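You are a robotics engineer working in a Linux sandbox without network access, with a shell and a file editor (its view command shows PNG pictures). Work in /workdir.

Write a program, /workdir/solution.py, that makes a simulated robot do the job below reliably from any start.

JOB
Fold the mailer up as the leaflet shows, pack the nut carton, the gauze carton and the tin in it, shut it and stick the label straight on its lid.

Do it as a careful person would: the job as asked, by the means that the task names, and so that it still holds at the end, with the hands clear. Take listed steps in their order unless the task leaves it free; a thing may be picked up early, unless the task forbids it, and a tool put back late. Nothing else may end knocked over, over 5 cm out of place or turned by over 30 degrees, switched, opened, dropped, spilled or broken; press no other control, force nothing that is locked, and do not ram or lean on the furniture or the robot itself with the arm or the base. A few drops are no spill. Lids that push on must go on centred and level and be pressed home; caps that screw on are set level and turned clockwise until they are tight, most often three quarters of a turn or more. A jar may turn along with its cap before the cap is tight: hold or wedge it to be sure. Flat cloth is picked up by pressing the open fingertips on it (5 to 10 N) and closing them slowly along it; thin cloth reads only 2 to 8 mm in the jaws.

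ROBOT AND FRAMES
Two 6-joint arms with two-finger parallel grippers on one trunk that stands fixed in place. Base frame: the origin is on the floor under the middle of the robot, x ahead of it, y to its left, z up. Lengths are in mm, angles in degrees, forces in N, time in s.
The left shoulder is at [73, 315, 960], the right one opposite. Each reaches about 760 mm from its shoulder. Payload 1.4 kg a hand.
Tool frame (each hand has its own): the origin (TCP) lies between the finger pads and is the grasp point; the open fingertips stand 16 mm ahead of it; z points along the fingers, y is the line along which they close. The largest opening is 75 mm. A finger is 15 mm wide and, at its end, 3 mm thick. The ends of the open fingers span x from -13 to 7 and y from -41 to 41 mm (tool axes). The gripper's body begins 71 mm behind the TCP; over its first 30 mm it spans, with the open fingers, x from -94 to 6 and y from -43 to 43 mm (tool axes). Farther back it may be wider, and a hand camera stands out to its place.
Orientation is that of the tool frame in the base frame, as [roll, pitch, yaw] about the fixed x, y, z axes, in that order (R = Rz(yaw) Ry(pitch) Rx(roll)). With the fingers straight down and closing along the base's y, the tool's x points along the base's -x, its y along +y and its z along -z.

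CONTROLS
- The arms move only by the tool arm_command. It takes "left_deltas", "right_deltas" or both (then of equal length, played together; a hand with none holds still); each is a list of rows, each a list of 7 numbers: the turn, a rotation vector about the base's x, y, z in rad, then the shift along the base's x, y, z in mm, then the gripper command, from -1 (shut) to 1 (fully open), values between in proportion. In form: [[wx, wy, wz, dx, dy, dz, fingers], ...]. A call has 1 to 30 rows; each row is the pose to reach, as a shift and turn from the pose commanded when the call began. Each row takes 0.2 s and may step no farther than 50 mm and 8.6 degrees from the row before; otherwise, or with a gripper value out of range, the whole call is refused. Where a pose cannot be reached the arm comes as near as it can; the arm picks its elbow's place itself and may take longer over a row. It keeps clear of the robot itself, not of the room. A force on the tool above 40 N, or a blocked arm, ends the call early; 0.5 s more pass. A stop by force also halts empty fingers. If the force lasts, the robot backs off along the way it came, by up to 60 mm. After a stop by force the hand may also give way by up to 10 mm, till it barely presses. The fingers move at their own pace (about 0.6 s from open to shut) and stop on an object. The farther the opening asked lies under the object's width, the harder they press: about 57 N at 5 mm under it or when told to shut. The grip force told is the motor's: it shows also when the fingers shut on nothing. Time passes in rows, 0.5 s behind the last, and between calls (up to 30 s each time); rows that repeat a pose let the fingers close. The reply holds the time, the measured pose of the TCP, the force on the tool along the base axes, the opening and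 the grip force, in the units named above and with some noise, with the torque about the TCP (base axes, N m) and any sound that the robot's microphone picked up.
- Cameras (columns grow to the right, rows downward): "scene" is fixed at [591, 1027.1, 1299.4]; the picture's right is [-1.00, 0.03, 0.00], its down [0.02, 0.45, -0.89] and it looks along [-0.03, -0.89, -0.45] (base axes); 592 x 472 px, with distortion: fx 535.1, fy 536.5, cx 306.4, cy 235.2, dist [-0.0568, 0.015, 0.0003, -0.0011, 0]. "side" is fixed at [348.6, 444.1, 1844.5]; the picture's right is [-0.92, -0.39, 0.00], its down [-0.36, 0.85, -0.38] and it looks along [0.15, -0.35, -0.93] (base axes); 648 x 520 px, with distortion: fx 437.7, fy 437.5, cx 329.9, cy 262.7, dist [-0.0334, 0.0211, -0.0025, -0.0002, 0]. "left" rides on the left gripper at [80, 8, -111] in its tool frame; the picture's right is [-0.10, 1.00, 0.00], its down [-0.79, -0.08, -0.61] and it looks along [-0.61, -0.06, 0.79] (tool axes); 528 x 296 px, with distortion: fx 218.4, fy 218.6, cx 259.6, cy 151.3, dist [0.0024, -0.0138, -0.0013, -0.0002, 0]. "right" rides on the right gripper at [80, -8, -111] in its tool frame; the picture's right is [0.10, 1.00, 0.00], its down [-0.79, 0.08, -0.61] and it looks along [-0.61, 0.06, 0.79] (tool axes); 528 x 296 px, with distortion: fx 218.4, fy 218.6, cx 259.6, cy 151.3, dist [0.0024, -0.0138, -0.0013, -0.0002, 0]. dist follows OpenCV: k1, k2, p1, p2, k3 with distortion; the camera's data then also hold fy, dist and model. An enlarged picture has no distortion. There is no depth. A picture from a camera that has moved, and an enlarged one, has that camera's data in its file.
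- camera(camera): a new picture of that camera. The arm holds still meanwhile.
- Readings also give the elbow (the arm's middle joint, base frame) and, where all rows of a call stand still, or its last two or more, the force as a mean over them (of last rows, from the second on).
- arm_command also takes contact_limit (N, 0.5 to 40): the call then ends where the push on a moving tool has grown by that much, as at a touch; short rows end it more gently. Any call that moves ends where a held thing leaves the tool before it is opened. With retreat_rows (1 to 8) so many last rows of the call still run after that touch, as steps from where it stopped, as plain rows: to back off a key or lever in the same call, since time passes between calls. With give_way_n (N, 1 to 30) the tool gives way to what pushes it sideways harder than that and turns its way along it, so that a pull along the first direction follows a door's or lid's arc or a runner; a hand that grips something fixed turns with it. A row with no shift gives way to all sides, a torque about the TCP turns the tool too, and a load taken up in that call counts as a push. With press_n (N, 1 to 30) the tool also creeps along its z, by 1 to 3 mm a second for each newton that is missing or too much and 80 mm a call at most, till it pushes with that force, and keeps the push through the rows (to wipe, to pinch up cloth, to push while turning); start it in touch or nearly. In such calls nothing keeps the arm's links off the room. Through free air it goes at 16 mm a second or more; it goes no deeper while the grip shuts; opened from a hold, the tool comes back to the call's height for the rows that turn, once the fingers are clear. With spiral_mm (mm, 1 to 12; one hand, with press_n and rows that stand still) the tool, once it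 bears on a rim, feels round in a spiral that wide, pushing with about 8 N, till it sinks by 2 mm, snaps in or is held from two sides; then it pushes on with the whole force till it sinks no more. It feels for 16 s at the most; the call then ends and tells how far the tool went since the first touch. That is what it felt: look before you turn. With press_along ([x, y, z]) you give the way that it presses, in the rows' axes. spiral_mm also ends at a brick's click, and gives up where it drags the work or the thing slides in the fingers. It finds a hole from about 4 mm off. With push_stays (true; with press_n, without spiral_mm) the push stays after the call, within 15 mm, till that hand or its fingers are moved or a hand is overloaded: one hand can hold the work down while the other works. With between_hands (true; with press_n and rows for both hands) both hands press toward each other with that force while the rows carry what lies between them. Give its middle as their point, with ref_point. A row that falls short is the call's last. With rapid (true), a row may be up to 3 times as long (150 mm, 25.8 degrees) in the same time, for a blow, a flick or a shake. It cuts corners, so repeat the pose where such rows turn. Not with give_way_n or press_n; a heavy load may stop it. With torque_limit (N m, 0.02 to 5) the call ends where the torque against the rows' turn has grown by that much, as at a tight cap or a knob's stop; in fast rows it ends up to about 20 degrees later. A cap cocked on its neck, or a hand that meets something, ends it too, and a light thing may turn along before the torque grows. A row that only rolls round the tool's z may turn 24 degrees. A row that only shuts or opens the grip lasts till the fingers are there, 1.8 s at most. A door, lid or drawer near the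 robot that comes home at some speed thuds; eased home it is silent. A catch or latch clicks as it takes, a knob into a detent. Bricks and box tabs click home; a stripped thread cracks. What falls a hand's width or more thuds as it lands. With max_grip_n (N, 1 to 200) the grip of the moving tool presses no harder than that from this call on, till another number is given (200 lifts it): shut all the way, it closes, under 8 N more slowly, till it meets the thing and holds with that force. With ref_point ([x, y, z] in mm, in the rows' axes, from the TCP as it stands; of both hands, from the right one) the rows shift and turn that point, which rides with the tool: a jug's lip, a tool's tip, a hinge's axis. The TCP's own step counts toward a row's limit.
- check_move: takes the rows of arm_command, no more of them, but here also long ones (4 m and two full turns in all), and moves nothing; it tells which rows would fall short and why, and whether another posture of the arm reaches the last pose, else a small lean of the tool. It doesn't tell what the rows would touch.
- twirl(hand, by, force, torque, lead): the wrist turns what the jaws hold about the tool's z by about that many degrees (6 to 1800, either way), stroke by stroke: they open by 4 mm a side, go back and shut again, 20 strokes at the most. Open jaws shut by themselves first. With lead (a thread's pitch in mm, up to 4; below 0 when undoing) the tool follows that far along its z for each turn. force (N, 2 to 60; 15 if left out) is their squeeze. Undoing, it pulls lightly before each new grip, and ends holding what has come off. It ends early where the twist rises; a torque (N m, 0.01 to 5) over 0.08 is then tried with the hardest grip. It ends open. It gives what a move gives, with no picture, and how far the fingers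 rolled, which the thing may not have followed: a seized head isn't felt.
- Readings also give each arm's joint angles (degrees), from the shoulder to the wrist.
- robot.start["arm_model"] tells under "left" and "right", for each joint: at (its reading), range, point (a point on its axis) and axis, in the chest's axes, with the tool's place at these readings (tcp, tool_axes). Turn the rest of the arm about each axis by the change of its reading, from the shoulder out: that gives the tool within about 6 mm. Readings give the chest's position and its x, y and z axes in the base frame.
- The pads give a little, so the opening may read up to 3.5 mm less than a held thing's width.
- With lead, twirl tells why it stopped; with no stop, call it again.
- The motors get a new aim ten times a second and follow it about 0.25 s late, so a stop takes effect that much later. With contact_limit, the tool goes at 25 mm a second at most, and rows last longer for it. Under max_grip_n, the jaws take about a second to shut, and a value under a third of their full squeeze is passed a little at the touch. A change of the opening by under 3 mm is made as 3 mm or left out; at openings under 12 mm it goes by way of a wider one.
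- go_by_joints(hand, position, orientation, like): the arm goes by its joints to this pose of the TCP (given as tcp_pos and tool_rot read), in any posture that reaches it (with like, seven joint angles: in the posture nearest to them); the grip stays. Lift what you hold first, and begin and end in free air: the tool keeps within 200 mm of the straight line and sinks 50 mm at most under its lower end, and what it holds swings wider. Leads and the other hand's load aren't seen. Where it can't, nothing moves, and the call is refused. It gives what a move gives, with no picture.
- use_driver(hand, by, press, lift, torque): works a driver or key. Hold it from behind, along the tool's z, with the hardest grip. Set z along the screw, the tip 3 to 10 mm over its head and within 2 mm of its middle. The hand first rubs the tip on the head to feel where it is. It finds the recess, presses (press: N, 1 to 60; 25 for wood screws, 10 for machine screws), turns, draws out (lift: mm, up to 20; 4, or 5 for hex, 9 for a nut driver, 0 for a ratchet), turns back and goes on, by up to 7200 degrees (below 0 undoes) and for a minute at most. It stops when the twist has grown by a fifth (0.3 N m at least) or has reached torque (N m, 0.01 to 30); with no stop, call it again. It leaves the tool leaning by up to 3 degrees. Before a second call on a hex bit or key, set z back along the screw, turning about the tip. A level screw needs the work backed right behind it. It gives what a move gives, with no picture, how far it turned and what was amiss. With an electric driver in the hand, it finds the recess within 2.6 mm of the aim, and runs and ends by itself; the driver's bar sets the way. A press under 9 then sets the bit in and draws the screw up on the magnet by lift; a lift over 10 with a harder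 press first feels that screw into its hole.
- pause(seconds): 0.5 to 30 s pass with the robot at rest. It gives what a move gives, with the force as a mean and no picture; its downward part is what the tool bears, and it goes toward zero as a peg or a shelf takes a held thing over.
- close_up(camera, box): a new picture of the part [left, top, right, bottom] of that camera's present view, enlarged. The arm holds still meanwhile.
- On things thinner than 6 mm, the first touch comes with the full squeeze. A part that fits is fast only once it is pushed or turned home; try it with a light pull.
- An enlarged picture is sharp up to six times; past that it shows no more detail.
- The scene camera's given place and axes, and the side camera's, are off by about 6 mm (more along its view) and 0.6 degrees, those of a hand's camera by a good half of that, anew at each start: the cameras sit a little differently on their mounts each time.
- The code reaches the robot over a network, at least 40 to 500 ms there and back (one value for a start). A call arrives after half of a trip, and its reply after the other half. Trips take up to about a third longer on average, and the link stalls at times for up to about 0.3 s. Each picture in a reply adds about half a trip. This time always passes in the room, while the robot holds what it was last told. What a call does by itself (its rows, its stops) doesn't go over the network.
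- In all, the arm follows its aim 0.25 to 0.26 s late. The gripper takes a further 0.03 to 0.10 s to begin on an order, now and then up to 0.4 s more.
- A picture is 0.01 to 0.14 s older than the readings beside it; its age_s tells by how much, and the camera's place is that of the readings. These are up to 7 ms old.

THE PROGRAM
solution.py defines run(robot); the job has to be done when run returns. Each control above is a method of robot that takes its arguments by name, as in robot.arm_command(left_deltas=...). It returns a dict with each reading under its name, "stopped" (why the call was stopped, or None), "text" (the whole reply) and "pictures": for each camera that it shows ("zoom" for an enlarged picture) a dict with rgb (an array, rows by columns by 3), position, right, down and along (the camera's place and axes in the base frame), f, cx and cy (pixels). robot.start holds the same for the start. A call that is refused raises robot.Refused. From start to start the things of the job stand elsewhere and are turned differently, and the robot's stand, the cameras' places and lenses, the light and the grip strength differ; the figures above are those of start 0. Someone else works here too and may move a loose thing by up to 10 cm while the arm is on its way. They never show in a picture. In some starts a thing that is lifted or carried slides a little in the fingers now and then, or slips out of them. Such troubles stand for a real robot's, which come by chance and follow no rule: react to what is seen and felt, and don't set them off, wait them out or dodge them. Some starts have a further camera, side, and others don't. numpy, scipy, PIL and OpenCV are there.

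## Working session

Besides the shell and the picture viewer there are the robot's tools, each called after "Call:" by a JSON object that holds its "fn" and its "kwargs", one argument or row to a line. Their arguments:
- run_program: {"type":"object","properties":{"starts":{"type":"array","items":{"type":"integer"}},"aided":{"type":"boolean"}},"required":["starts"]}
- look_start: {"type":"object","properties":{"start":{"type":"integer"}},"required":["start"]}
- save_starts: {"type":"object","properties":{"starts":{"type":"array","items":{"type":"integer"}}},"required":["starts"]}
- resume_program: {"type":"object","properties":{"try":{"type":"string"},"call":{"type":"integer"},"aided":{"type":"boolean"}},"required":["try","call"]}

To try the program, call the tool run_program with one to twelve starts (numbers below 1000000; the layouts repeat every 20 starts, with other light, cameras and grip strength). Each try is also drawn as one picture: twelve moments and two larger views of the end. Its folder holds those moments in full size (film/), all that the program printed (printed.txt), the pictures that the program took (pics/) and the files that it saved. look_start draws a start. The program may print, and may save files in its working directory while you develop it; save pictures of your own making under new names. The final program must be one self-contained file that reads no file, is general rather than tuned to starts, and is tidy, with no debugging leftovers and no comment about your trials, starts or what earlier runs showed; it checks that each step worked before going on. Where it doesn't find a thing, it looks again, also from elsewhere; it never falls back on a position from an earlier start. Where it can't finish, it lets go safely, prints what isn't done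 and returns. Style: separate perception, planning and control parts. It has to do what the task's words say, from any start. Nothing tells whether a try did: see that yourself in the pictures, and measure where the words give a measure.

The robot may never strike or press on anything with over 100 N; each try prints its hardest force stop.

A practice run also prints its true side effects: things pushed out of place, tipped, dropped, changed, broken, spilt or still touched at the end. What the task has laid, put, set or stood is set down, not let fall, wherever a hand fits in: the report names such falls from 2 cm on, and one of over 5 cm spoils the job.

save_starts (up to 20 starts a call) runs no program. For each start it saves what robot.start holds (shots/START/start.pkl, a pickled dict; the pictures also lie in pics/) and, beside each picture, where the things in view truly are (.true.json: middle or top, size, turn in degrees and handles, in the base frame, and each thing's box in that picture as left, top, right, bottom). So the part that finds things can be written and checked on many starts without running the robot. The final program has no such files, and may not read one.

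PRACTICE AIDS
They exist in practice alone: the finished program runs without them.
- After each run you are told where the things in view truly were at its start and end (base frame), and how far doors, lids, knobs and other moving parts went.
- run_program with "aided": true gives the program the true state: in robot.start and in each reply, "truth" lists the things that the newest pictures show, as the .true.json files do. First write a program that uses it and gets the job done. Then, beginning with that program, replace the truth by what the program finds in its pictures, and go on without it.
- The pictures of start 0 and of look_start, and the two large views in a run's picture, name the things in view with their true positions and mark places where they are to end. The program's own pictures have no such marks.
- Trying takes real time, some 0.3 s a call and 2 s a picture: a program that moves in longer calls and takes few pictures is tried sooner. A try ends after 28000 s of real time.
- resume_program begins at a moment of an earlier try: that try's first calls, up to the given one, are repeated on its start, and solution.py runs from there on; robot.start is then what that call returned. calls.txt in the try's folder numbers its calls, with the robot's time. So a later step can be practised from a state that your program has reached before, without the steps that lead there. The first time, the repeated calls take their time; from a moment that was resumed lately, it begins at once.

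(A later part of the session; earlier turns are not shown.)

```bash
cd /workdir && python3 - <<'E'
s=open('src/plan.py').read()
a=s.index("    def path(R):\n        part = foremost(R, -UP, gap)");b=s.index("def sweeping")
s=s[:a]+'''    def path(R, follow):
        part = foremost(R, -UP, gap)
        part[1] = np.sign(part[1]) * gap / 2
        goals = [Goal(placed(R, start - back * ahead + up * UP, part), gap) for back, up in ((12, 35), (9, 10), (7, 0))]
        for a, p, way in arc:
            pose = placed(rot(np.cross(UP, ahead), follow * (a - now)) @ R, p, part)
            goals.append(Goal(pose, gap, force * way - UP * (a == now), {crease: a}))
        return goals + [Goal(frame(p=-back * way) @ pose, gap, folds={crease: angle}) for back in (3, 20)]
    turns = fan(facing(0.25 * ahead - UP, ahead), (-7, 0, 7), range(-40, 41, 8), weights=(8, .3, 0))
    return [(cost + more, R, follow) for cost, R in turns for more, follow in ((0, .4), (.3, 0), (.2, .8))], path


'''+s[b:]
open('src/plan.py','w').write(s)
E
./mk.sh 008 cal < /tmp/e.py; ./fk.sh
```

```text
resume 008_start1 call ['61', '103.4'] 103.4
  why left z [ 0.6  0.1 -0.8] x [0.7 0.3 0.6] [joint,self,room,arms] [-15. -15. -15. -15.] at [3 2 2 2] of 11 q [ 15.7  82.5  36.9  44.5  52.3 126.1]
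  why left z [ 0.6  0.1 -0.8] x [0.7 0.3 0.6] [joint,self,room,arms] [-15. -15. -15. -15.] at [3 2 2 2] of 11 q [ 15.7  82.5  36.9  44.5  52.3 126.1]
  why left z [ 0.6  0.1 -0.8] x [0.7 0.3 0.6] [joint,self,room,arms] [-15. -15. -15. -15.] at [8 2 2 2] of 11 q [ 16.3  58.9  60.5  44.2  52.5 126.8]
Traceback (most recent call last):
  File "/workdir/solution.py", line 777, in choose
    raise Failed(f'no clear pose for the {hand} hand')
solution.Failed: no clear pose for the left hand
```

```bash
cd /workdir && sed -i 's/for o in sorted(options,key=lambda o:o\[0\])\[::len(options)\/\/250+1\]:/for o in [options[i] for i in s.random.permutation(len(options))[:400]]:/' src/dev.py; ./mk.sh 008 cal < /tmp/e.py; ./fk.sh
```

```text
resume 008_start1 call ['61', '103.4'] 103.4
  why left z [ 0.6  0.1 -0.8] x [0.7 0.3 0.6] [joint,self,room,arms] [-15. -15. -15. -15.] at [3 2 2 2] of 11 q [ 15.7  82.5  36.9  44.5  52.3 126.1]
  why left z [ 0.6  0.1 -0.8] x [0.7 0.3 0.6] [joint,self,room,arms] [-15. -15. -15. -15.] at [3 2 2 2] of 11 q [ 15.7  82.5  36.9  44.5  52.3 126.1]
  why left z [ 0.6  0.1 -0.8] x [0.7 0.3 0.6] [joint,self,room,arms] [-15. -15. -15. -15.] at [8 2 2 2] of 11 q [ 16.3  58.9  60.5  44.2  52.5 126.8]
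Traceback (most recent call last):
  File "/workdir/solution.py", line 777, in choose
    raise Failed(f'no clear pose for the {hand} hand')
solution.Failed: no clear pose for the left hand
```

```bash
cd /workdir && python3 - <<'E'
s=open('src/plan.py').read()
s=s.replace('''def prying(''','''def dragging(hand, places, table_edge):
    """The shut fingertips bear on the flat blank, to the hand's side of its middle, and go with it through places."""
    spots = np.vstack([p[off_outline(name, p) < -18] for name, p in PANEL_POINTS.items()])
    tracks = np.array([apply(place, spots) for place in places])
    middle = tracks.mean((0, 1))
    wanted = (min(middle[0], 420), middle[1] + 100 * SIDE[hand], middle[2])
    track = tracks[:, np.argmin(np.linalg.norm(tracks - wanted, axis=2).mean(0) +
                                1000 * (tracks[..., 0].min(0) < table_edge + 35))] + CARD / 2 * UP
    ways = np.diff(track, axis=0)
    ways /= np.linalg.norm(ways, axis=1)[:, None] + 2

    def path(R):
        part = foremost(R, -UP)
        goals = [Goal(placed(R, track[0] + up * UP, part), 0) for up in (35, 6, -1)]
        goals += [Goal(placed(R, p, part), 0, DRAG_PRESS * (0.5 * way - UP)) for p, way in zip(track, [0 * UP, *ways])]
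        return goals + [Goal(placed(R, track[-1] + 35 * UP, part), 0)]
    ahead = unit((track.mean(0) - BASE[hand]) * (1, 1, 0))
    return fan(aim(0.3 * ahead - UP, -ahead), (-10, 0, 10), range(-24, 25, 8), weights=(2, 2, 0)), path


def prying(''').replace("OTHER = {","DRAG_PRESS = 4.0\nOTHER = {")
open('src/plan.py','w').write(s)
s=open('src/job.py').read()
s=s.replace('''    def pair(''','''    def drag(self, places):
        rig = self.rig
        paths = {hand: self.planner.choose(hand, *dragging(hand, places, self.table_edge))[1] for hand in HANDS}
        for hand in HANDS:
            self.travel(hand, paths[hand][0])
        rig.move({hand: path[1:4] for hand, path in paths.items()}, speed=5)
        rig.say('down')
        rig.move({hand: path[4:-1] for hand, path in paths.items()}, speed=10)
        rig.say('dragged')
        rig.move({hand: [Goal(rig.tool(hand)), path[-1]] for hand, path in paths.items()}, speed=10)
        self.world.may_have_slid(10, 5, places[-1])

    def pair(''')
open('src/job.py','w').write(s)
s=open('/tmp/e.py').read()
s=s.replace("    j.look()\n","    j.table_edge=245;j.look()\n    for i in range(2): j.drag([blend(w.ground,flat_frame(385,0,-88),s) for s in np.linspace(0,1,5)]);j.look()\n    r.checkpoint('placed')\n",1)
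open('/tmp/e.py','w').write(s)
E
./mk.sh 008 cal < /tmp/e.py; ./fk.sh
```

```text
resume 008_start1 call ['61', '103.4'] 103.4
down l[-113.3 -3. -0.5] e[3.1 14.9 4.8] F[0. 0. 0.] r[112.7 21.1 1.2] e[-2.9 14.6 3.1] F[0. 0. 0.]
dragged l[-181.3 -55.7 -1.9] e[13.2 18.9 6.2] F[0. 0. 0.] r[40.2 13.5 -8.7] e[4.9 9.3 12.9] F[0. 0. 0.]
down l[-113.8 21.5 0.9] e[3.9 14.2 3.4] F[0. 0. 0.] r[113. 20.8 0.6] e[-2.9 15. 3.7] F[0. 0. 0.]
dragged l[-116.1 34.2 -9.4] e[6.2 1.5 13.7] F[0. 0. 0.] r[116.4 33.3 -10. ] e[-6.2 2.5 14.2] F[0. 0. 0.]
plan 0s work z [ 0.7  0.  -0.7] x [-0.7 -0.4 -0.6] hold [-13.  13.   4.] z [-0.3  0.  -1. ] x [ 0.7  0.7 -0.2]
  why left z [ 0.6  0.3 -0.7] x [-0.8  0.2 -0.6] [joint,self,room,arms] [19. 10. 10. -7.] at [1 3 3 6] of 11 q [ 52.5  20.  152.1 -35.8  81.4 -39.8]
  why left z [ 0.6  0.3 -0.7] x [-0.8  0.2 -0.6] [joint,self,room,arms] [ 19.  10.  10. -10.] at [1 3 3 4] of 11 q [ 52.5  20.  152.1 -35.8  81.4 -39.8]
  why left z [ 0.6  0.2 -0.7] x [-0.8  0.2 -0.6] [joint,self,room,arms] [ 24.  11.  10. -12.] at [1 3 4 4] of 11 q [ 48.8  20.3 148.  -27.9  74.8 -38.8]
Traceback (most recent call last):
  File "/workdir/solution.py", line 778, in choose
    raise Failed(f'no clear pose for the {hand} hand')
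solution.Failed: no clear pose for the left hand
```

```bash
cd /workdir && python3 - <<'E'
s=open('/tmp/e.py').read()
L=s.split('\n');i=[k for k,l in enumerate(L) if "j.pry('left','back'" in l][0];L[i],L[i+1]=L[i+1],L[i];s='\n'.join(L)
s=s.replace("(-25,-123.9),(0,1),10,[(0,10,-15),(.3,30,0)]","(-30,-123.9),(0,1),10,[(0,35,0),(0,20,0)]")
open('/tmp/e.py','w').write(s)
E
sed -i 's/DevJob.trace=lambda/DevRig.say=DevJob.trace=lambda/' fake.py; ./mk.sh 008 cal < /tmp/e.py; ./fk.sh
```

```text
resume 008_start1 call ['61', '103.4'] 103.4
plan 0s work z [ 0.6  0.2 -0.7] x [-0.8  0.2 -0.6] hold [34.  0.  3.] z [-0.3  0.  -1. ] x [ 0. -1. -0.]
plan 0s work z [ 0.7  0.  -0.7] x [-0.7 -0.4 -0.6] hold [-13.  13.   4.] z [-0.3  0.  -1. ] x [ 0.7  0.7 -0.2]
plan 0s work z [ 0.6  0.5 -0.7] x [-0.7 -0.1 -0.7] hold [149.   0.   4.] z [-0.5  0.  -0.9] x [ 0. -1. -0.]
  why left z [-0.   0.4 -0.9] x [-1. -0. -0.] [joint,self,room,arms] [47. -2. -2. -2.] at [18  0  0  0] of 19 q [ 63.7  24.7 108.5  35.9 112.7 -26.5]
  why left z [ 0.7  0.2 -0.7] x [-0.7 -0.2 -0.7] [joint,self,room,arms] [16. 12. -4. 12.] at [0 1 1 1] of 19 q [ 44.4  11.8 155.9 -29.5  72.9 -17.7]
  why left z [-0.2  0.4 -0.9] x [-1.  -0.2  0.2] [joint,self,room,arms] [26.  3.  3. -5.] at [18  0  1 11] of 19 q [ 64.9  39.7  87.2  57.5 117.6 -13.7]
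Traceback (most recent call last):
  File "/workdir/solution.py", line 778, in choose
    raise Failed(f'no clear pose for the {hand} hand')
solution.Failed: no clear pose for the left hand
```

```bash
cd /workdir && python3 - <<'E'
s=open('src/plan.py').read()
a=s.index("def sweeping");b=s.index("def holding")
s=s[:a]+'''def behind(F, panel, edge, inward, depth, R):
    """The tool pose in which the shut fingers, reaching this far past an edge, just touch the panel's outer face."""
    for share in (1, .75, .5, .25):
        pose = placed(R, apply(F, (*(edge + share * depth * unit(inward)), 0)), foremost(R, F[:3, 2]))
        local = apply(inverse(F) @ pose, FINGER_POINTS)
        pose[:3, 3] -= F[:3, 2] * local[off_outline(panel, local) <= 0, 2].max(initial=0)
        if above_table(pose) is pose:
            break
    return above_table(pose)


def above_table(pose):
    short = TABLE + 2.5 - apply(pose, foremost(pose[:3, :3], -UP))[2]
    return frame(p=short * UP) @ pose if short > 0 else pose


def sweeping(world, crease, panel, edge, inward, depth, angle, moment):
    """The shut fingers push on a panel's outer face, take it round its crease and ease it back."""
    now = world.folds[crease]
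    rest = max(now, 0.6 * angle)
    lever = (edge + depth * unit(inward) - PANELS[crease][1]) @ PANELS[crease][2]
    arc = [(a, min(1, (a - now) / 35)) for a in np.linspace(now, angle, int((angle - now) / 15) + 2)]
    arc += [(a, 0) for a in np.linspace(angle, rest, 4)[1:]]
    arc = [(a, share * moment / lever, world.panels(**{crease: a})[panel]) for a, share in arc]

    def aside(goal, F, room):
        away = unit(-F[:3, 2] - 2 * max(F[2, 2], 0) * F[:3, :2] @ unit(inward))
        near = above_table(frame(p=room * away) @ goal.pose)
        return [Goal(pose, 0, folds=goal.folds) for pose in (near, frame(p=8 * away - (depth + 25) * near[:3, 2]) @ near)]

    def path(R):
        goals = [Goal(behind(F, panel, edge, inward, depth, R), 0, force * F[:3, 2], {crease: a}) for a, force, F in arc]
        return aside(goals[0], arc[0][2], 10)[::-1] + goals + aside(goals[-1], arc[-1][2], 10 + lever / 8)
    return path


'''+s[b:]
s=s.replace("ARM_SHAPES = ","FINGER_POINTS = np.vstack([filled(solid, 1.5) for solid in hand_solids('left', 0)[0:5:4]])\nARM_SHAPES = ")
open('src/plan.py','w').write(s)
s=open('src/job.py').read()
s=s.replace("panel, spot, angle, options, spots, start=None","panel, edge, inward, depth, angle, options, spots").replace("panel, spot, angle, BENDING * crease_length(crease), start","panel, edge, inward, depth, angle, BENDING * crease_length(crease)")
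open('src/job.py','w').write(s)
s=open('/tmp/e.py').read()
s=s.replace("(-118,185),150","(-137.7,185),(1,0),20,150").replace("(-25,-112),150","(-25,-123.9),(0,1),14,150").replace("G@(0,1,-1),G[:,0]),range(-45,46,15),range(-20,21,10),(-45,0,45,90),(.3,1,.1)","G@(0,.5,-1),G[:,1]),range(-16,17,8),range(-40,41,10),(-45,0,45,90),(2,.3,.1)")
open('/tmp/e.py','w').write(s)
E
./mk.sh 008 cal < /tmp/e.py; ./fk.sh
```

```text
resume 008_start1 call ['61', '103.4'] 103.4
plan 0s work z [ 0.6  0.2 -0.7] x [-0.8  0.2 -0.6] hold [34.  0.  3.] z [-0.3  0.  -1. ] x [ 0. -1. -0.]
plan 0s work z [ 0.7  0.  -0.7] x [-0.7 -0.4 -0.6] hold [-13.  13.   4.] z [-0.3  0.  -1. ] x [ 0.7  0.7 -0.2]
  why left z [ 0.8  0.2 -0.5] x [ 0.2 -1.  -0.1] [joint,self,room,arms] [23.  4. -2.  4.] at [11  1  2  1] of 17 q [  5.1  23.4 148.6 -27.1  37.5  33. ]
  why left z [ 0.7  0.2 -0.7] x [ 0.2 -1.  -0.1] [joint,self,room,arms] [27. 16. -5. 16.] at [11 11  2 11] of 17 q [ 11.4  14.7 143.9  -7.5  53.5  32.5]
  why left z [ 0.5  0.2 -0.9] x [ 0.8 -0.6  0.3] [joint,self,room,arms] [28. 16. -6. 16.] at [11  1  2  1] of 17 q [ 14.6  11.3 143.5   3.7  67.6  76.4]
Traceback (most recent call last):
  File "/workdir/solution.py", line 779, in choose
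    raise Failed(f'no clear pose for the {hand} hand')
solution.Failed: no clear pose for the left hand
```

```bash
cd /workdir && python3 - <<'E'
s=open('/tmp/e.py').read()
s=s.replace("(-137.7,185),(1,0),20,150,fan(facing(G@(1,.3,-.6),G[:,1]),range(-30,31,15),range(-30,31,15),(-45,0,45,90),(1,1,.1))","(-110,209.5),(.335,-.942),14,150,fan(facing(G@(.1,-.3,-1),G@(.335,-.942,0)),range(-24,25,8),range(-60,61,10),(-20,0,20),(2,.3,.3))")
open('/tmp/e.py','w').write(s)
E
./mk.sh 008 cal < /tmp/e.py; ./fk.sh
```

```text
resume 008_start1 call ['61', '103.4'] 103.4
plan 0s work z [ 0.6  0.2 -0.7] x [-0.8  0.2 -0.6] hold [34.  0.  3.] z [-0.3  0.  -1. ] x [ 0. -1. -0.]
plan 0s work z [ 0.7  0.  -0.7] x [-0.7 -0.4 -0.6] hold [-13.  13.   4.] z [-0.3  0.  -1. ] x [ 0.7  0.7 -0.2]
  why left z [ 0.6  0.1 -0.8] x [-0.5 -0.7 -0.5] [joint,self,room,arms] [ 7. 18. -5. 18.] at [0 1 2 1] of 17 q [  6.4  73.9  34.8  57.4  51.5 -33.7]
  why left z [ 0.8  0.1 -0.6] x [-0.4 -0.7 -0.6] [joint,self,room,arms] [ 5.  5. -6.  5.] at [0 1 2 1] of 17 q [  2.5  78.   32.4  57.5  39.2 -31.9]
  why left z [ 0.4  0.3 -0.9] x [-0.7 -0.5 -0.5] [joint,self,room,arms] [33. 20. -6. 20.] at [1 1 2 1] of 17 q [ 14.8  62.9  60.7  33.1  70.1 -31.2]
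Traceback (most recent call last):
  File "/workdir/solution.py", line 779, in choose
    raise Failed(f'no clear pose for the {hand} hand')
solution.Failed: no clear pose for the left hand
```

```bash
cd /workdir && python3 - <<'E'
s=open('src/plan.py').read()
s=s.replace('''    for share in (1, .75, .5, .25):''','''    for share in (1, .75, .5, .3, .15, 0):''').replace('''        pose[:3, 3] -= F[:3, 2] * local[off_outline(panel, local) <= 0, 2].max(initial=0)
        if above_table(pose) is pose:''','''        sunk = local[off_outline(panel, local) <= 0, 2].max(initial=0)
        pose[:3, 3] -= sunk * F[:3, 2]
        if sunk < 12 and above_table(pose) is pose:''')
open('src/plan.py','w').write(s)
E
./mk.sh 008 cal < /tmp/e.py; ./fk.sh
```

```text
resume 008_start1 call ['61', '103.4'] 103.4
plan 0s work z [ 0.6  0.2 -0.7] x [-0.8  0.2 -0.6] hold [34.  0.  3.] z [-0.3  0.  -1. ] x [ 0. -1. -0.]
plan 0s work z [ 0.7  0.  -0.7] x [-0.7 -0.4 -0.6] hold [-13.  13.   4.] z [-0.3  0.  -1. ] x [ 0.7  0.7 -0.2]
plan 2s work z [ 0.6  0.1 -0.8] x [-0.8 -0.  -0.6] hold [190.   0.   3.] z [-0.1 -0.  -1. ] x [ 0. -1. -0.]
  why left z [ 0.   0.2 -1. ] x [-1.  0.  0.] [joint,self,room,arms] [37.  6. -3.  6.] at [16  0 11  0] of 17 q [ 58.   28.5  99.5  46.6  99.1 -30.4]
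  why left z [-0.2  0.2 -1. ] x [-1.  -0.   0.2] [joint,self,room,arms] [23.  7. -4.  4.] at [16  0 11 10] of 17 q [ 60.3  38.7  85.7  59.8 103.9 -26.2]
  why left z [ 0.2  0.2 -1. ] x [-1.   0.  -0.2] [joint,self,room,arms] [47.  5. -6.  5.] at [ 0  0 11  0] of 17 q [ 63.2  19.7 124.6  22.1  95.2 -26.4]
Traceback (most recent call last):
  File "/workdir/solution.py", line 779, in choose
    raise Failed(f'no clear pose for the {hand} hand')
solution.Failed: no clear pose for the left hand
```

```bash
cd /workdir && python3 - <<'E'
s=open('src/plan.py').read()
s=s.replace('''    def path(R):
        goals = [Goal(behind(F, panel, edge, inward, depth, R), 0, force * F[:3, 2], {crease: a}) for a, force, F in arc]
''','''    def path(R, follow):
        goals = [Goal(behind(F, panel, edge, inward, depth, rot(axis, follow * (a - now)) @ R), 0, force * F[:3, 2],
                      {crease: a}) for a, force, F in arc]
''').replace('''10 + lever / 8)
    return path
''','''10 + lever / 8)
    return [(cost + abs(follow), R, follow) for cost, R in turns for follow in (-.15, 0, .25)], path
''').replace("depth, angle, moment):","depth, angle, moment, turns):").replace('''    rest = max(now, 0.6 * angle)
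''','''    rest, axis = max(now, 0.6 * angle), crease_line(world.panels(), crease)[1]
''')
open('src/plan.py','w').write(s)
s=open('src/model.py').read()
s=s.replace('''def _block(''','''def crease_line(frames, crease):
    """A point on a crease, and the axis about which its panel folds up."""
    F, (_, point, out) = frames[crease], PANELS[crease][:3]
    return apply(F, (*point, CARD / 2)), F[:3, :3] @ (out[1], -out[0], 0)


def _block(''')
open('src/model.py','w').write(s)
s=open('src/world.py').read()
s=s.replace('''            F, (_, point, out) = frames[crease], PANELS[crease][:3]
            axis, pivot = F[:3, :3] @ (out[1], -out[0], 0), apply(F, (*point, CARD / 2))
''','''            pivot, axis = crease_line(frames, crease)
''')
open('src/world.py','w').write(s)
s=open('src/job.py').read()
s=s.replace("path = sweeping(self.world, crease, panel, edge, inward, depth, angle, BENDING * crease_length(crease))","options, path = sweeping(self.world, crease, panel, edge, inward, depth, angle, BENDING * crease_length(crease), options)")
open('src/job.py','w').write(s)
E
./mk.sh 008 cal < /tmp/e.py; ./fk.sh
```

```text
resume 008_start1 call ['61', '103.4'] 103.4
plan 0s work z [ 0.6  0.2 -0.7] x [-0.8  0.2 -0.6] hold [34.  0.  3.] z [-0.3  0.  -1. ] x [ 0. -1. -0.]
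plan 0s work z [ 0.7  0.  -0.7] x [-0.7 -0.4 -0.6] hold [-13.  13.   4.] z [-0.3  0.  -1. ] x [ 0.7  0.7 -0.2]
plan 5s work z [ 0.6  0.1 -0.8] x [-0.8 -0.  -0.6] hold [190.   0.   3.] z [-0.1 -0.  -1. ] x [ 0. -1. -0.]
plan 2s work z [ 0.   0.2 -1. ] x [-1.  0.  0.] hold [149.   0.   4.] z [-0.5  0.  -0.9] x [ 0. -1. -0.]
calls 69 sim 257.19999999999993 cpu 9.703956604003906
```

Call:
{"fn": "resume_program", "kwargs": {
  "try": "008_start1",
  "call": 61,
  "aided": true
}}

```text
start 1: the program crashed; ended at 199 s after 41 calls; force stops 0; side effects: none; picture: runs/021_start1/film.png
truly, at the start (base frame, mm): mailer middle [404.0, -60.0, 741.0], turned -97.0 degrees; nut carton middle [609.0, 330.0, 758.0], turned 74.0 degrees; mailer inside top [408.0, -60.0, 743.0], turned -97.0 degrees; gauze carton middle [537.0, 351.0, 758.0], turned 74.0 degrees; tin middle [462.0, 372.0, 758.0], turned 74.0 degrees; label middle [484.0, -322.0, 815.0], turned -72.0 degrees; mailer right inner wall middle [379.0, -259.0, 741.0], turned to 0.0 degrees (shut 90.0, open 0.0); mailer right wall top middle [384.0, -222.0, 741.0], turned to 0.0 degrees (shut 90.0, open 0.0); label feeder middle [522.0, -309.0, 777.0], turned -72.0 degrees; mailer right outer wall middle [388.0, -183.0, 741.0], turned to -0.0 degrees (shut 90.0, open 0.0); mailer right front ear middle [303.0, -157.0, 741.0], turned to -0.0 degrees (shut 90.0, open 0.0); mailer right back ear middle [478.0, -179.0, 741.0], turned to 0.0 degrees (shut 90.0, open 0.0); order parts board middle [537.0, 351.0, 745.0], turned 74.0 degrees; mailer right lid wing middle [567.0, -184.0, 741.0], turned to 0.0 degrees (shut 90.0, open 0.0); mailer front wall middle [315.0, -49.0, 741.0], turned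 to 0.0 degrees (shut 90.0, open 0.0)
truly, at the end (base frame, mm): mailer middle [394.0, -5.0, 742.0], turned -94.0 degrees; nut carton middle [609.0, 330.0, 758.0], turned 74.0 degrees; mailer inside top [398.0, -5.0, 743.0], turned -94.0 degrees; gauze carton middle [537.0, 351.0, 758.0], turned 74.0 degrees; tin middle [462.0, 372.0, 758.0], turned 74.0 degrees; label middle [484.0, -322.0, 815.0], turned -72.0 degrees; mailer right front ear middle [298.0, -107.0, 742.0], turned to 0.0 degrees (shut 90.0, open 0.0); mailer left front ear middle [314.0, 110.0, 742.0], turned to 0.0 degrees (shut 90.0, open 0.0); mailer right outer wall middle [385.0, -129.0, 742.0], turned to 0.0 degrees (shut 90.0, open 0.0); mailer right wall top middle [382.0, -167.0, 742.0], turned to 0.0 degrees (shut 90.0, open 0.0); mailer left outer wall middle [403.0, 119.0, 742.0], turned to -0.0 degrees (shut 90.0, open 0.0); mailer right inner wall middle [379.0, -205.0, 742.0], turned to -0.0 degrees (shut 90.0, open 0.0); mailer left wall top middle [406.0, 158.0, 742.0], turned to 0.1 degrees (shut 90.0, open 0.0); mailer left inner wall middle [409.0, 196.0, 742.0], turned to 0.0 degrees (shut 90.0, open 0.0); mailer front wall middle [305.0, 2.0, 742.0], turned to 1.0 degrees (shut 90.0, open 0.0); mailer right back ear middle [474.0, -120.0, 742.0], turned to 0.0 degrees (shut 90.0, open 0.0)
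truly, parts that move: mailer right inner wall turns from 90 (shut) to 0 (open) degrees: 0 at the start, 0 to 0 on the way, -0 at the end; mailer right wall top turns from 90 (shut) to 0 (open) degrees: 0 at the start, 0 to 0 on the way, 0 at the end; mailer right outer wall turns from 90 (shut) to 0 (open) degrees: -0 at the start, -0 to -0 on the way, 0 at the end; mailer right front ear turns from 90 (shut) to 0 (open) degrees: -0 at the start, -0 to -0 on the way, 0 at the end; mailer right back ear turns from 90 (shut) to 0 (open) degrees: 0 at the start, 0 to 0 on the way, 0 at the end; mailer right lid wing turns from 90 (shut) to 0 (open) degrees: 0 at the start, 0 to 0 on the way, 0 at the end; mailer front wall turns from 90 (shut) to 0 (open) degrees: 0 at the start, 0 to 1 on the way, 1 at the end; mailer left inner wall turns from 90 (shut) to 0 (open) degrees: 0 at the start, 0 to 0 on the way, 0 at the end
.3  0.  -1. ] x [ 0. -1. -0.]
down l[-25.8 -104.2 10. ] e[-0.7 1.7 -1.1] F[-4. -4. 9.] M[-2. -5. 1.] 1 0
pry l[-26.5 -87. 12.1] e[-0.1 -8.5 -3.1] F[-5. -12. 7.] M[-0. -1. 1.] -1 0
pry l[-15. -30.1 55.1] e[-11.6 -63.9 -35. ] F[0. -1. -1.] M[3. 6. 1.] -5 0
pry l[-24. -28.9 52.8] e[-2.5 -61.3 -22. ] F[-0. -1. -3.] M[3. 6. 1.] -5 0
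pry l[-30.2 -30.3 48.3] e[3.7 -53.7 -7.6] F[-0. -3. 1.] M[3. 6. 1.] -5 0
pry l[-36. -31.4 44.5] e[9.5 -44.5 4.7] F[-2. -4. 1.] M[3. 6. 1.] -5 0
pry l[-39.8 -32.1 41.5] e[13.3 -33.9 14.4] F[-1. -4. 1.] M[3. 6. 1.] -5 0
look M[2. 6. 2.] -5 0
   saw [398.4  -6.9 -94.5] 
  why left z [ 0.5  0.2 -0.8] x [0.8 0.3 0.5] [joint,self,room,arms] [-10.   1.   1.   1.] at [4 2 2 2] of 11 q [ 11.9  64.7  64.1  35.8  61.5 121. ]
  why left z [ 0.5  0.3 -0.8] x [0.8 0.2 0.5] [joint,self,room,arms] [-10.   1.   1.   1.] at [8 2 2 2] of 11 q [ 13.7  43.   88.4  24.7  66.4 121.3]
  why left z [ 0.5  0.1 -0.8] x [0.8 0.3 0.5] [joint,self,room,arms] [-10.   1.   1.   1.] at [8 2 2 2] of 11 q [ 11.6  53.   66.6  50.6  58.7 121.4]
Traceback (most recent call last):
  File "solution.py", line 1321, in run
    j.pry('left','back','wingL',(-100,213.1),(.335,-.942),6,[(0,-10,15),(.3,20,15)],40);j.look()
    ~~~~~^^^^^^^^^^^^^^^^^^^^^^^^^^^^^^^^^^^^^^^^^^^^^^^^^^^^^^^^^^^^^^^^^^^^^^^^^^^^^^
  File "solution.py", line 1192, in pry
    work, hold = self.pair(hand, *prying(self.world, crease, panel, edge, inward, force, angle), spots, 16)
                 ~~~~~~~~~^^^^^^^^^^^^^^^^^^^^^^^^^^^^^^^^^^^^^^^^^^^^^^^^^^^^^^^^^^^^^^^^^^^^^^^^^^^^^^^^^
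  File "solution.py", line 1285, in pair
    t=time.time();work,hold=Job.pair(s,hand,*a);G=inverse(s.world.ground)
                            ~~~~~~~~^^^^^^^^^^^
  File "solution.py", line 1178, in pair
    _, work = planner.choose(hand, options, path, planner.arm_cloud(other, placed(aim(away, -UP), spot), 0))
              ~~~~~~~~~~~~~~^^^^^^^^^^^^^^^^^^^^^^^^^^^^^^^^^^^^^^^^^^^^^^^^^^^^^^^^^^^^^^^^^^^^^^^^^^^^^^^^
  File "solution.py", line 1297, in _why
    try: return _choose(s,hand,options,path,arms,**k)
                ~~~~~~~^^^^^^^^^^^^^^^^^^^^^^^^^^^^^^
  File "solution.py", line 784, in choose
    raise Failed(f'no clear pose for the {hand} hand')
<run_path>.Failed: no clear pose for the left hand
```

```bash
cd /workdir
head -n -22 runs/021*/printed.txt
```

```text
look M[-1. -4. 1.] 0 0
   saw [407.2 -61.8 -97.3] 
down l[-110.8 18. 3.6] e[0.5 1.9 0.6] F[1. 1. 2.] r[111.1 32.4 3.7] e[-1.2 3.3 0.6] F[-2. 2. 2.] M[-1. -3. 1.] 0 0
dragged l[-170.2 -31.1 3.8] e[0.4 2.8 0.4] F[3. 3. 3.] r[47.5 25.7 4. ] e[-2.8 -2.2 0.2] F[5. -3. 6.] M[-50. -24. 1.] 8 0
look M[9. 5. 2.] -1 0
   saw [394.4 -11.6 -89.8] 
down l[-110.2 33.6 3.9] e[0.2 2.2 0.4] F[2. 4. 2.] r[112.4 33.8 3.7] e[-2.3 2. 0.6] F[-1. 4. 2.] M[-3. -4. 1.] 1 0
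dragged l[-120.8 23.1 4. ] e[-1.7 -0.1 0.3] F[3. 5. 2.] r[96.3 26.7 4.1] e[1.1 3.2 0.2] F[1. -1. -1.] M[-11. -11. 1.] 2 0
look M[1. -2. 2.] 0 0
   saw [388.1  -3.  -88.7] 
plan 0s work z [ 0.6  0.2 -0.7] x [-0.8  0.2 -0.6] hold [34. -0.  3.] z [-0.3  0.  -1. ] x [ 0. -1. -0.]
down l[-25.8 -104.2 10. ] e[-0.7 1.7 -1.1] F[-4. -4. 9.] M[-2. -5. 1.] 1 0
pry l[-26.5 -87. 12.1] e[-0.1 -8.5 -3.1] F[-5. -12. 7.] M[-0. -1. 1.] -1 0
pry l[-15. -30.1 55.1] e[-11.6 -63.9 -35. ] F[0. -1. -1.] M[3. 6. 1.] -5 0
pry l[-24. -28.9 52.8] e[-2.5 -61.3 -22. ] F[-0. -1. -3.] M[3. 6. 1.] -5 0
pry l[-30.2 -30.3 48.3] e[3.7 -53.7 -7.6] F[-0. -3. 1.] M[3. 6. 1.] -5 0
pry l[-36. -31.4 44.5] e[9.5 -44.5 4.7] F[-2. -4. 1.] M[3. 6. 1.] -5 0
pry l[-39.8 -32.1 41.5] e[13.3 -33.9 14.4] F[-1. -4. 1.] M[3. 6. 1.] -5 0
look M[2. 6. 2.] -5 0
   saw [398.4  -6.9 -94.5] 
  why left z [ 0.5  0.2 -0.8] x [0.8 0.3 0.5] [joint,self,room,arms] [-10.   1.   1.   1.] at [4 2 2 2] of 11 q [ 11.9  64.7  64.1  35.8  61.5 121. ]
  why left z [ 0.5  0.3 -0.8] x [0.8 0.2 0.5] [joint,self,room,arms] [-10.   1.   1.   1.] at [8 2 2 2] of 11 q [ 13.7  43.   88.4  24.7  66.4 121.3]
  why left z [ 0.5  0.1 -0.8] x [0.8 0.3 0.5] [joint,self,room,arms] [-10.   1.   1.   1.] at [8 2 2 2] of 11 q [ 11.6  53.   66.6  50.6  58.7 121.4]
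Traceback (most recent call last):
```

```bash
cd /workdir && cat > /tmp/k.py <<'E'
import sys,glob;sys.path.insert(0,'/workdir')
from lib import *
f=open(glob.glob('runs/021*/log.pkl')[0],'rb');D=[];T=[]
while True:
    try: d=pickle.load(f)
    except EOFError: break
    for h,(q,a,hd,F,M,push) in d.items():
        fr=link_frames(h,q);tau=joint_levers(h,fr,fr[6][:3,3])@F/1000+joint_axes(h,fr)@np.array(M)
        D.append(np.radians(a-q));T.append(-tau)
D,T=np.array(D),np.array(T)
for j in range(6):
    k,b=np.polyfit(D[:,j],T[:,j],1);print(j,round(k,2),round(b,2),np.std(T[:,j]-k*D[:,j]-b).round(2),np.degrees(np.abs(D[:,j]).max()).round(1))
E
python3 /tmp/k.py
```

```text
0 49.1 0.06 0.29 1.8
1 51.88 0.62 1.18 3.9
2 71.02 0.26 0.49 2.9
3 11.09 0.02 0.67 6.7
4 8.54 0.06 0.19 6.8
5 6.65 -0.01 0.08 3.1
```

```bash
cd /workdir && python3 - <<'E'
s=open('src/plan.py').read()
s=s.replace("    gap = 60.0\n","    gap = 40.0\n").replace("(-7, 0, 7), range(-40, 41, 8), weights=(8, .3, 0))","(-5, 0, 5), range(-40, 41, 8), weights=(8, 2, 0))")
s=s.replace("for a in np.linspace(now, angle, 6)]","for a in now + (angle - now) * vec(0, .1, .25, .45, .7, 1)]")
open('src/plan.py','w').write(s)
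s=open('src/dev.py').read()
s=s.replace("p=apply(Mi,s.tip(h));c=apply(Mi@s.goal[h],TIP)","part=foremost(s.goal[h][:3,:3],-UP,s.gap[h]);p=apply(Mi@s.tool(h),part);c=apply(Mi@s.goal[h],part)")
s+='''
def guarded(f):
    def g(robot):
        import traceback
        try: f(robot)
        except Exception as e: print('EXC',repr(e),[(t.name,t.lineno) for t in traceback.extract_tb(e.__traceback__)][1:])
    return g
'''
open('src/dev.py','w').write(s)
E
cat > /tmp/e.py <<'E'
@guarded
def run(robot):
    w,r=restore(robot,CK);j=DevJob(r);G=w.ground[:3,:3];j.table_edge=245
    j.planner.things['feeder']=apply(flat_frame(522,-309,-72),filled(_block(-60,60,-85,60,0,76),12))
    def place():
        if abs(w.x[0]-385)>8 or abs(w.x[5]+88)>2: j.drag([blend(w.ground,flat_frame(385,0,-88),s) for s in np.linspace(0,1,5)]);j.look()
    for N in (9,11,7):
        place();j.pry('left','front','front',(-22,-123.9),(.1,1),N,[(0,-8,5),(1,10,5),(1,0,15)],55);j.look()
        if w.folds['front']>8: break
    place();j.pry('left','back','wingL',(-105,211.3),(.335,-.942),6,[(0,-25,5),(.5,0,5)],40);j.look()
    r.checkpoint('pried')
    G=w.ground[:3,:3]
    j.sweep('left','back','wingL',(-110,209.5),(.335,-.942),14,150,fan(facing(G@(.1,-.3,-1),G@(.335,-.942,0)),range(-24,25,8),range(-60,61,10),(-20,0,20),(2,.3,.3)),[(0,130,0),(.3,150,0),(.3,195,0)]);j.look();r.snap()
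    G=w.ground[:3,:3]
    j.sweep('left','front','front',(-25,-123.9),(0,1),14,150,fan(facing(G@(0,.5,-1),G[:,1]),range(-16,17,8),range(-40,41,10),(-45,0,45,90),(2,.3,.1)),[(0,150,0),(.3,190,0)]);j.look();r.snap()
    r.checkpoint('walls')
E
sed -i 's/edge, inward, force, angle), spots, 16)/edge, inward, force, angle), spots, 10 + 1.3 * force)/' src/job.py; ./mk.sh 021 placed < /tmp/e.py; ./fk.sh
```

```text
resume 021_start1 call ['84', '154.2'] 154.2
plan 0s work z [ 0.6  0.2 -0.8] x [-0.8  0.3 -0.5] hold [-11.   7.   4.] z [-0.3  0.  -1. ] x [ 0.7 -0.7 -0.2]
plan 0s work z [ 0.6  0.1 -0.8] x [-0.7 -0.4 -0.6] hold [-28.   3.   4.] z [-0.3  0.  -1. ] x [ 0.7  0.7 -0.2]
plan 5s work z [ 0.6  0.1 -0.8] x [-0.8 -0.  -0.6] hold [195.   4.   4.] z [-0.1  0.3 -1. ] x [-0.1 -1.  -0.2]
plan 2s work z [ 0.   0.2 -1. ] x [-1. -0. -0.] hold [149.   0.   4.] z [-0.5  0.  -0.9] x [ 0. -1. -0.]
calls 53 sim 216.89999999999995 cpu 10.0244882106781
```

```bash
cd /workdir && python3 - <<'E'
s=open('src/job.py').read()
a=s.index("        _, work = planner.choose(hand, options, path, planner.arm_cloud");b=s.index("    def hold(")
s=s[:a]+'''        kept_free, plans = planner.arm_cloud(other, placed(aim(away, -UP), spot), 0), []
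        for extent in (40, 90, 1000):
            try:
                cost, work = planner.choose(hand, options, path, kept_free[np.linalg.norm(kept_free - spot, axis=1) < extent])
                more, hold = planner.choose(other, *holding(self.world, other, spots, force, [g.folds for g in work[::2]]),
                                            planner.swept(hand, work))
            except Failed:
                continue
            plans.append((cost + more, work, hold[:4]))
            if more < 1.5:
                break
        if not plans:
            raise Failed('no room for both hands')
        return min(plans, key=lambda plan: plan[0])[1:]

'''+s[b:]
open('src/job.py','w').write(s)
E
./mk.sh 021 placed < /tmp/e.py; ./fk.sh
```

```text
resume 021_start1 call ['84', '154.2'] 154.2
  why right z [-0.8 -0.  -0.6] x [ 0. -1. -0.] [joint,self,room,arms] [ 35.   4.  -1. -14.] at [0 2 7 1] of 9 q [ 17.5  47.8 106.6   5.6  40.2  25.6]
  why right z [-0.8 -0.  -0.6] x [ 0. -1. -0.] [joint,self,room,arms] [ 36.   4.  -3. -25.] at [0 2 7 1] of 9 q [ 19.9  48.3 105.9   3.1  41.1  29.1]
  why right z [-0.8 -0.2 -0.6] x [ 0.5 -0.8 -0.4] [joint,self,room,arms] [ 31.   5.   5. -29.] at [0 2 2 2] of 9 q [ 20.1  57.3  81.   36.2  35.6 -20.6]
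plan 8s work z [ 0.   0.2 -1. ] x [-1.   0.1 -0. ] hold [-11.   8.   6.] z [-0.8 -0.2 -0.6] x [ 0.5 -0.8 -0.4]
plan 0s work z [ 0.6  0.1 -0.8] x [-0.7 -0.4 -0.6] hold [-28.   3.   4.] z [-0.3  0.  -1. ] x [ 0.7  0.7 -0.2]
plan 5s work z [ 0.6  0.1 -0.8] x [-0.8 -0.  -0.6] hold [195.   4.   4.] z [-0.1  0.3 -1. ] x [-0.1 -1.  -0.2]
plan 2s work z [ 0.   0.2 -1. ] x [-1. -0. -0.] hold [149.   0.   4.] z [-0.5  0.  -0.9] x [ 0. -1. -0.]
calls 54 sim 214.99999999999997 cpu 17.501152515411377
```

Call:
{"fn": "resume_program", "kwargs": {
  "try": "021_start1",
  "call": 84,
  "aided": true
}}

```text
start 1: the program ran to its end; ended at 536 s after 118 calls; force stops 0; side effects: none; picture: runs/022_start1/film.png
truly, at the start (base frame, mm): mailer middle [404.0, -60.0, 741.0], turned -97.0 degrees; nut carton middle [609.0, 330.0, 758.0], turned 74.0 degrees; mailer inside top [408.0, -60.0, 743.0], turned -97.0 degrees; gauze carton middle [537.0, 351.0, 758.0], turned 74.0 degrees; tin middle [462.0, 372.0, 758.0], turned 74.0 degrees; label middle [484.0, -322.0, 815.0], turned -72.0 degrees; mailer right inner wall middle [379.0, -259.0, 741.0], turned to 0.0 degrees (shut 90.0, open 0.0); mailer right wall top middle [384.0, -222.0, 741.0], turned to 0.0 degrees (shut 90.0, open 0.0); label feeder middle [522.0, -309.0, 777.0], turned -72.0 degrees; mailer right outer wall middle [388.0, -183.0, 741.0], turned to -0.0 degrees (shut 90.0, open 0.0); mailer right front ear middle [303.0, -157.0, 741.0], turned to -0.0 degrees (shut 90.0, open 0.0); mailer right back ear middle [478.0, -179.0, 741.0], turned to 0.0 degrees (shut 90.0, open 0.0); order parts board middle [537.0, 351.0, 745.0], turned 74.0 degrees; mailer right lid wing middle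 [567.0, -184.0, 741.0], turned to 0.0 degrees (shut 90.0, open 0.0); mailer front wall middle [315.0, -49.0, 741.0], turned to 0.0 degrees (shut 90.0, open 0.0)
truly, at the end (base frame, mm): mailer middle [388.0, -4.0, 749.0], turned -87.0 degrees; nut carton middle [609.0, 330.0, 758.0], turned 74.0 degrees; mailer inside top [392.0, -4.0, 750.0], turned -87.0 degrees; gauze carton middle [537.0, 351.0, 758.0], turned 74.0 degrees; tin middle [462.0, 372.0, 758.0], turned 74.0 degrees; label middle [484.0, -322.0, 815.0], turned -72.0 degrees; mailer right front ear middle [306.0, -117.0, 760.0], turned to 0.0 degrees (shut 90.0, open 0.0); mailer left front ear middle [295.0, 100.0, 760.0], turned to 0.0 degrees (shut 90.0, open 0.0); mailer left outer wall middle [382.0, 119.0, 749.0], turned to -0.0 degrees (shut 90.0, open 0.0); mailer left wall top middle [380.0, 158.0, 749.0], turned to 0.1 degrees (shut 90.0, open 0.0); mailer right outer wall middle [393.0, -128.0, 749.0], turned to -0.0 degrees (shut 90.0, open 0.0); mailer right wall top middle [395.0, -167.0, 749.0], turned to 0.3 degrees (shut 90.0, open 0.0); mailer left inner wall middle [378.0, 196.0, 749.0], turned to 0.0 degrees (shut 90.0, open 0.0); mailer right inner wall middle [397.0, -205.0, 749.0], turned to 0.1 degrees (shut 90.0, open 0.0); mailer front wall middle [299.0, -9.0, 760.0], turned to 0.1 degrees (shut 90.0, open 0.0); mailer left back ear middle [470.0, 108.0, 742.0], turned to 0.0 degrees (shut 90.0, open 0.0)
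truly, parts that move: mailer right inner wall turns from 90 (shut) to 0 (open) degrees: 0 at the start, 0 to 0.2 on the way, 0.1 at the end; mailer right wall top turns from 90 (shut) to 0 (open) degrees: 0 at the start, -0.1 to 0.3 on the way, 0.3 at the end; mailer right outer wall turns from 90 (shut) to 0 (open) degrees: -0 at the start, -0 to 0.2 on the way, -0 at the end; mailer right front ear turns from 90 (shut) to 0 (open) degrees: -0 at the start, -0 to -0 on the way, 0 at the end; mailer right back ear turns from 90 (shut) to 0 (open) degrees: 0 at the start, 0 to 0.5 on the way, 0.5 at the end; mailer right lid wing turns from 90 (shut) to 0 (open) degrees: 0 at the start, 0 to 0.7 on the way, 0.6 at the end; mailer front wall turns from 90 (shut) to 0 (open) degrees: 0 at the start, 0 to 13.3 on the way, 0.1 at the end; mailer left inner wall turns from 90 (shut) to 0 (open) degrees: 0 at the start, -0.1 to 0 on the way, 0 at the end
-1.   0.1  0. ] hold [-11.   8.   6.] z [-0.8 -0.2 -0.6] x [ 0.5 -0.8 -0.4]
down l[-19.8 -132.9 0.4] e[-3.1 0.7 -1.8] F[-3. -4. 4.] M[-2. -5. 1.] 1 0
pry l[-17.3 -123. 0.6] e[-4.8 -2.3 -2. ] F[-4. -9. 3.] M[-2. -5. 1.] 1 0
pry l[-17.1 -123.1 4. ] e[-5.1 -2.1 1.3] F[-0. -7. -4.] M[-2. -5. 1.] 1 0 F=3
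pry l[-17.5 -122.6 10.2] e[-4.7 -1.3 5.1] F[-0. -7. -3.] M[-2. -5. 1.] 1 0 F=8
pry l[-5.5 -91.2 32.1] e[-16.6 -28.7 -4. ] F[-0. -0. -2.] M[-2. -5. 1.] 1 0
pry l[-9.7 -87.7 43.2] e[-12.4 -24. -0.5] F[-0. -1. -1.] M[-2. -5. 1.] 1 0
pry l[-13. -84.1 50.4] e[-9.1 -13.5 6.5] F[-1. -1. -2.] M[-2. -5. 1.] 1 0
look M[-1. -3. 2.] 1 0
   saw [391.4  -7.8 -87.7] 
plan 0s work z [ 0.6  0.1 -0.8] x [-0.7 -0.4 -0.6] hold [-28.   3.   4.] z [-0.3 -0.  -1. ] x [ 0.7  0.7 -0.2]
down l[-108.6 219.1 1.2] e[0.8 -0. -2.5] F[-2. 1. 2.] M[-2. -4. 1.] 1 0
pry l[-104.9 208.7 -0.3] e[-0.5 3.8 -0.9] F[-2. 10. 2.] M[-2. -4. 1.] 1 0
pry l[-104.7 208.9 2.2] e[-0.7 3.4 7.5] F[-1. 11. -2.] M[-2. -4. 1.] 1 0
pry l[-104.5 207.2 18.7] e[-0.9 3.2 7.5] F[-2. 11. -2.] M[-2. -4. 1.] 1 0 wL=3 B=4 lid=3
pry l[-104.1 200.9 39.5] e[-0.4 2. 8.2] F[-1. 11. -1.] M[-2. -4. 1.] 1 0 wL=6 B=9 lid=8
pry l[-91.4 155.5 62.2] e[-0.5 1.5 9.3] F[-0. 10. -1.] M[-2. -4. 1.] 1 0 wL=10 B=15 lid=13
pry l[-91. 137.2 88.5] e[-0.3 0.4 7.1] F[-1. 9. 0.] M[-2. -4. 1.] 1 0 wL=11 B=27 lid=14
look M[-2. -4. 8.] 1 7
   saw [393.6  -7.2 -87.7] F=2 oL=-2
plan 7s work z [ 0.6  0.1 -0.8] x [-0.8 -0.  -0.6] hold [195.   4.   4.] z [-0.1  0.3 -1. ] x [-0.1 -1.  -0.2]
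sweep l[-118.5 210.5 6.7] e[1.6 0.2 3.6] F[-0. -0. -2.] M[-1. -7. 1.] 1 0
sweep l[-113.2 145.2 110.1] e[-1.5 4.6 1.1] F[-0. 6. -0.] M[-1. -7. 1.] 1 0 B=8
sweep l[-107.2 40.3 139.5] e[0.5 6.6 2.9] F[1. 4. 0.] M[-1. -7. 1.] 1 0
sweep l[-108. -53.6 98.5] e[2.6 7.7 2.7] F[1. 3. -1.] M[-1. -7. 1.] 1 0
sweep l[-109.6 -74.5 67.7] e[4.2 7.8 6.8] F[-0. 0. 2.] M[-1. -7. 1.] 1 0
look M[-1. -7. 8.] 1 7
   saw [391.3  -6.8 -87.5] B=92
plan 3s work z [-0.2  0.2 -1. ] x [-1.  -0.   0.2] hold [149.   4.   5.] z [-0.5  0.3 -0.8] x [-0.1 -1.  -0.2]
sweep l[-19.7 -126.4 3.6] e[2.6 2. 0.6] F[4. 2. -2.] M[-1. -4. 1.] 1 0 B=8
sweep l[-16.3 -84.7 46.7] e[-2.8 -10.9 -6.5] F[0. 0. -2.] M[-1. -4. 1.] 1 0 B=8
sweep l[-18.2 -41.8 59.5] e[-5.7 -11.9 -3.8] F[-3. -2. 2.] M[-1. -4. 1.] 1 0 B=8
sweep l[-22.9 -14.9 35.6] e[-2.3 -2.2 4.7] F[0. -1. 2.] M[-1. -4. 1.] 1 0 B=8
sweep l[-24.8 -9. 22.5] e[-0.4 1.2 7.7] F[0. -2. 2.] M[-1. -4. 1.] 1 0 B=8
look M[-3. -3. 9.] 1 7
   saw [394.9  -5.2 -87.4] B=92 oR=-2
```

```bash
cd /workdir && cat > hd.sh <<'E'
#!/bin/bash
# the part of the newest run's prints that the tool reply cuts off
f=$(ls -d /workdir/runs/* | tail -1)/printed.txt; head -c -2400 $f
E
chmod +x hd.sh; ./hd.sh
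```

```text
  why right z [-0.8 -0.  -0.6] x [ 0. -1. -0.] [joint,self,room,arms] [ 35.   4.  -1. -14.] at [0 2 7 1] of 9 q [ 17.5  47.8 106.6   5.6  40.2  25.6]
  why right z [-0.8 -0.  -0.6] x [ 0. -1. -0.] [joint,self,room,arms] [ 36.   4.  -3. -25.] at [0 2 7 1] of 9 q [ 19.9  48.3 105.9   3.1  41.1  29.1]
  why right z [-0.8 -0.2 -0.6] x [ 0.5 -0.8 -0.4] [joint,self,room,arms] [ 31.   5.   5. -29.] at [0 2 2 2] of 9 q [ 20.1  57.3  81.   36.2  35.6 -20.6]
plan 7s work z [ 0.   0.2 -1. ] x [-1.   0.1 -0. ] hold [-11.   8.   6.] z [-0.8 -0.2 -0.6] x [ 0.5 -0.8 -0.4]
down l[-21.9 -132.4 0.1] e[-0.9 0.1 -1.6] F[-4. -4. 4.] M[-2. -5. 1.] 1 0
pry l[-18.2 -121.7 0.7] e[-4. -3.6 -2.2] F[-5. -11. 3.] M[-1. -4. 1.] 1 0
pry l[-18. -121.7 3.2] e[-4.2 -3.5 2.1] F[-1. -9. -4.] M[-1. -4. 1.] 1 0 F=2
pry l[-18.5 -121.7 9.4] e[-3.7 -2.2 5.9] F[-2. -9. -3.] M[-1. -4. 1.] 1 0 F=7
pry l[-4.1 -83.6 35.9] e[-18. -36.4 -7.9] F[0. 0. -1.] M[-1. -4. 1.] 1 0
pry l[-7.4 -80.3 42.6] e[-14.7 -31.4 0. ] F[1. -1. -2.] M[-1. -4. 1.] 1 0
pry l[-10.4 -80.1 50. ] e[-11.7 -17.5 6.9] F[-0. -0. -1.] M[-1. -4. 1.] 1 0
look M[1. -2. 2.] 1 0
   saw [390.7  -5.5 -88.6] 
  why right z [-0.8 -0.  -0.6] x [ 0. -1. -0.] [joint,self,room,arms] [ 35.   4.  -1. -14.] at [0 2 7 1] of 9 q [ 17.   48.1 105.7   6.8  40.   24.7]
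  why right z [-0.8 -0.4 -0.5] x [ 0.5 -0.8 -0.2] [joint,self,room,arms] [  6.  -6.  -6. -22.] at [0 2 2 1] of 9 q [ 19.   81.6  37.9  77.6  31.7 -31.3]
  why right z [-0.8 -0.2 -0.6] x [ 0.5 -0.8 -0.4] [joint,self,room,arms] [ 30.   5.   5. -30.] at [0 2 2 1] of 9 q [ 19.7  57.9  79.8  37.6  35.6 -21.5]
plan 8s work z [ 0.   0.2 -1. ] x [-1.   0.1 -0. ] hold [-11.   8.   6.] z [-0.8 -0.2 -0.6] x [ 0.5 -0.8 -0.4]
down l[-23.7 -134.4 0.5] e[0.9 2.1 -1.9] F[-1. -1. 4.] M[-2. -5. 1.] 1 0
pry l[-18. -121.7 1. ] e[-4.1 -3.6 -2.4] F[-5. -13. 4.] M[-2. -5. 1.] 1 0
pry l[-18.4 -122.1 2. ] e[-3.7 -3.1 3.3] F[-1. -10. -2.] M[-2. -5. 1.] 1 0
pry l[-18.5 -121.6 9.2] e[-3.6 -2.3 6.1] F[-1. -10. -3.] M[-2. -5. 1.] 1 0 F=7
pry l[-18.8 -120.8 16.8] e[-3.3 0.8 11.3] F[-0. -9. -3.] M[-2. -5. 1.] 1 0 F=13
pry l[-4.2 -73.7 43.7] e[-17.9 -38. -1. ] F[-0. -1. -3.] M[-2. -5. 1.] 1 0
pry l[-9. -75.7 48.3] e[-13.2 -21.9 8.6] F[-0. -1. -3.] M[-2. -5. 1.] 1 0
look M[7. -2. 2.] 1 0
   saw [393.8 -14.9 -88.1] 
down l[-111.6 30.1 2.9] e[-0.4 1.9 0.1] F[1. 2. 3.] r[114.5 30. 2.4] e[-2.5 2. 0.6] F[-2. 2. 2.] M[-2. -5. 1.] 0 0
dragged l[-123.1 24.4 2.8] e[-4.1 -0.9 0.2] F[3. 4. 2.] r[99. 23. 2.5] e[-2.3 0.9 0.5] F[0. 4. 2.] M[-10. -8. 1.] 1 0
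look M[5. -0. 1.] 1 0
   saw [389.7  -6.6 -87.7] 
  why right z [-0.8 -0.  -0.6] x [ 0. -1. -0.] [joint,self,room,arms] [ 35.   4.  -1. -15.] at [0 2 7 2] of 9 q [ 16.9  48.4 104.8   8.4  39.7  23.3]
  why right z [-0.8 -0.  -0.6] x [ 0.4 -0.7 -0.6] [joint,self,room,arms] [ 36.  -3.  -3. -32.] at [0 2 2 1] of 9 q [ 20.2  42.9 107.8   7.3  40.8 -16.8]
  why right z [-0.5 -0.3 -0.8] x [-0.6 -0.6  0.5] [joint,self,room,arms] [ 33.   2.   2. -35.] at [0 2 2 3] of 9 q [21.3 57.1 77.2 51.5 58.2 61.8]
plan 8s work z [ 0.   0.2 -1. ] x [-1.   0.1  0. ] hold [-11.   8.   6.] z [-0.8 -0.2 -0.6] x [ 0.5 -0.8 -0.4]
down l[-19.8 -132.9 0.4]
```

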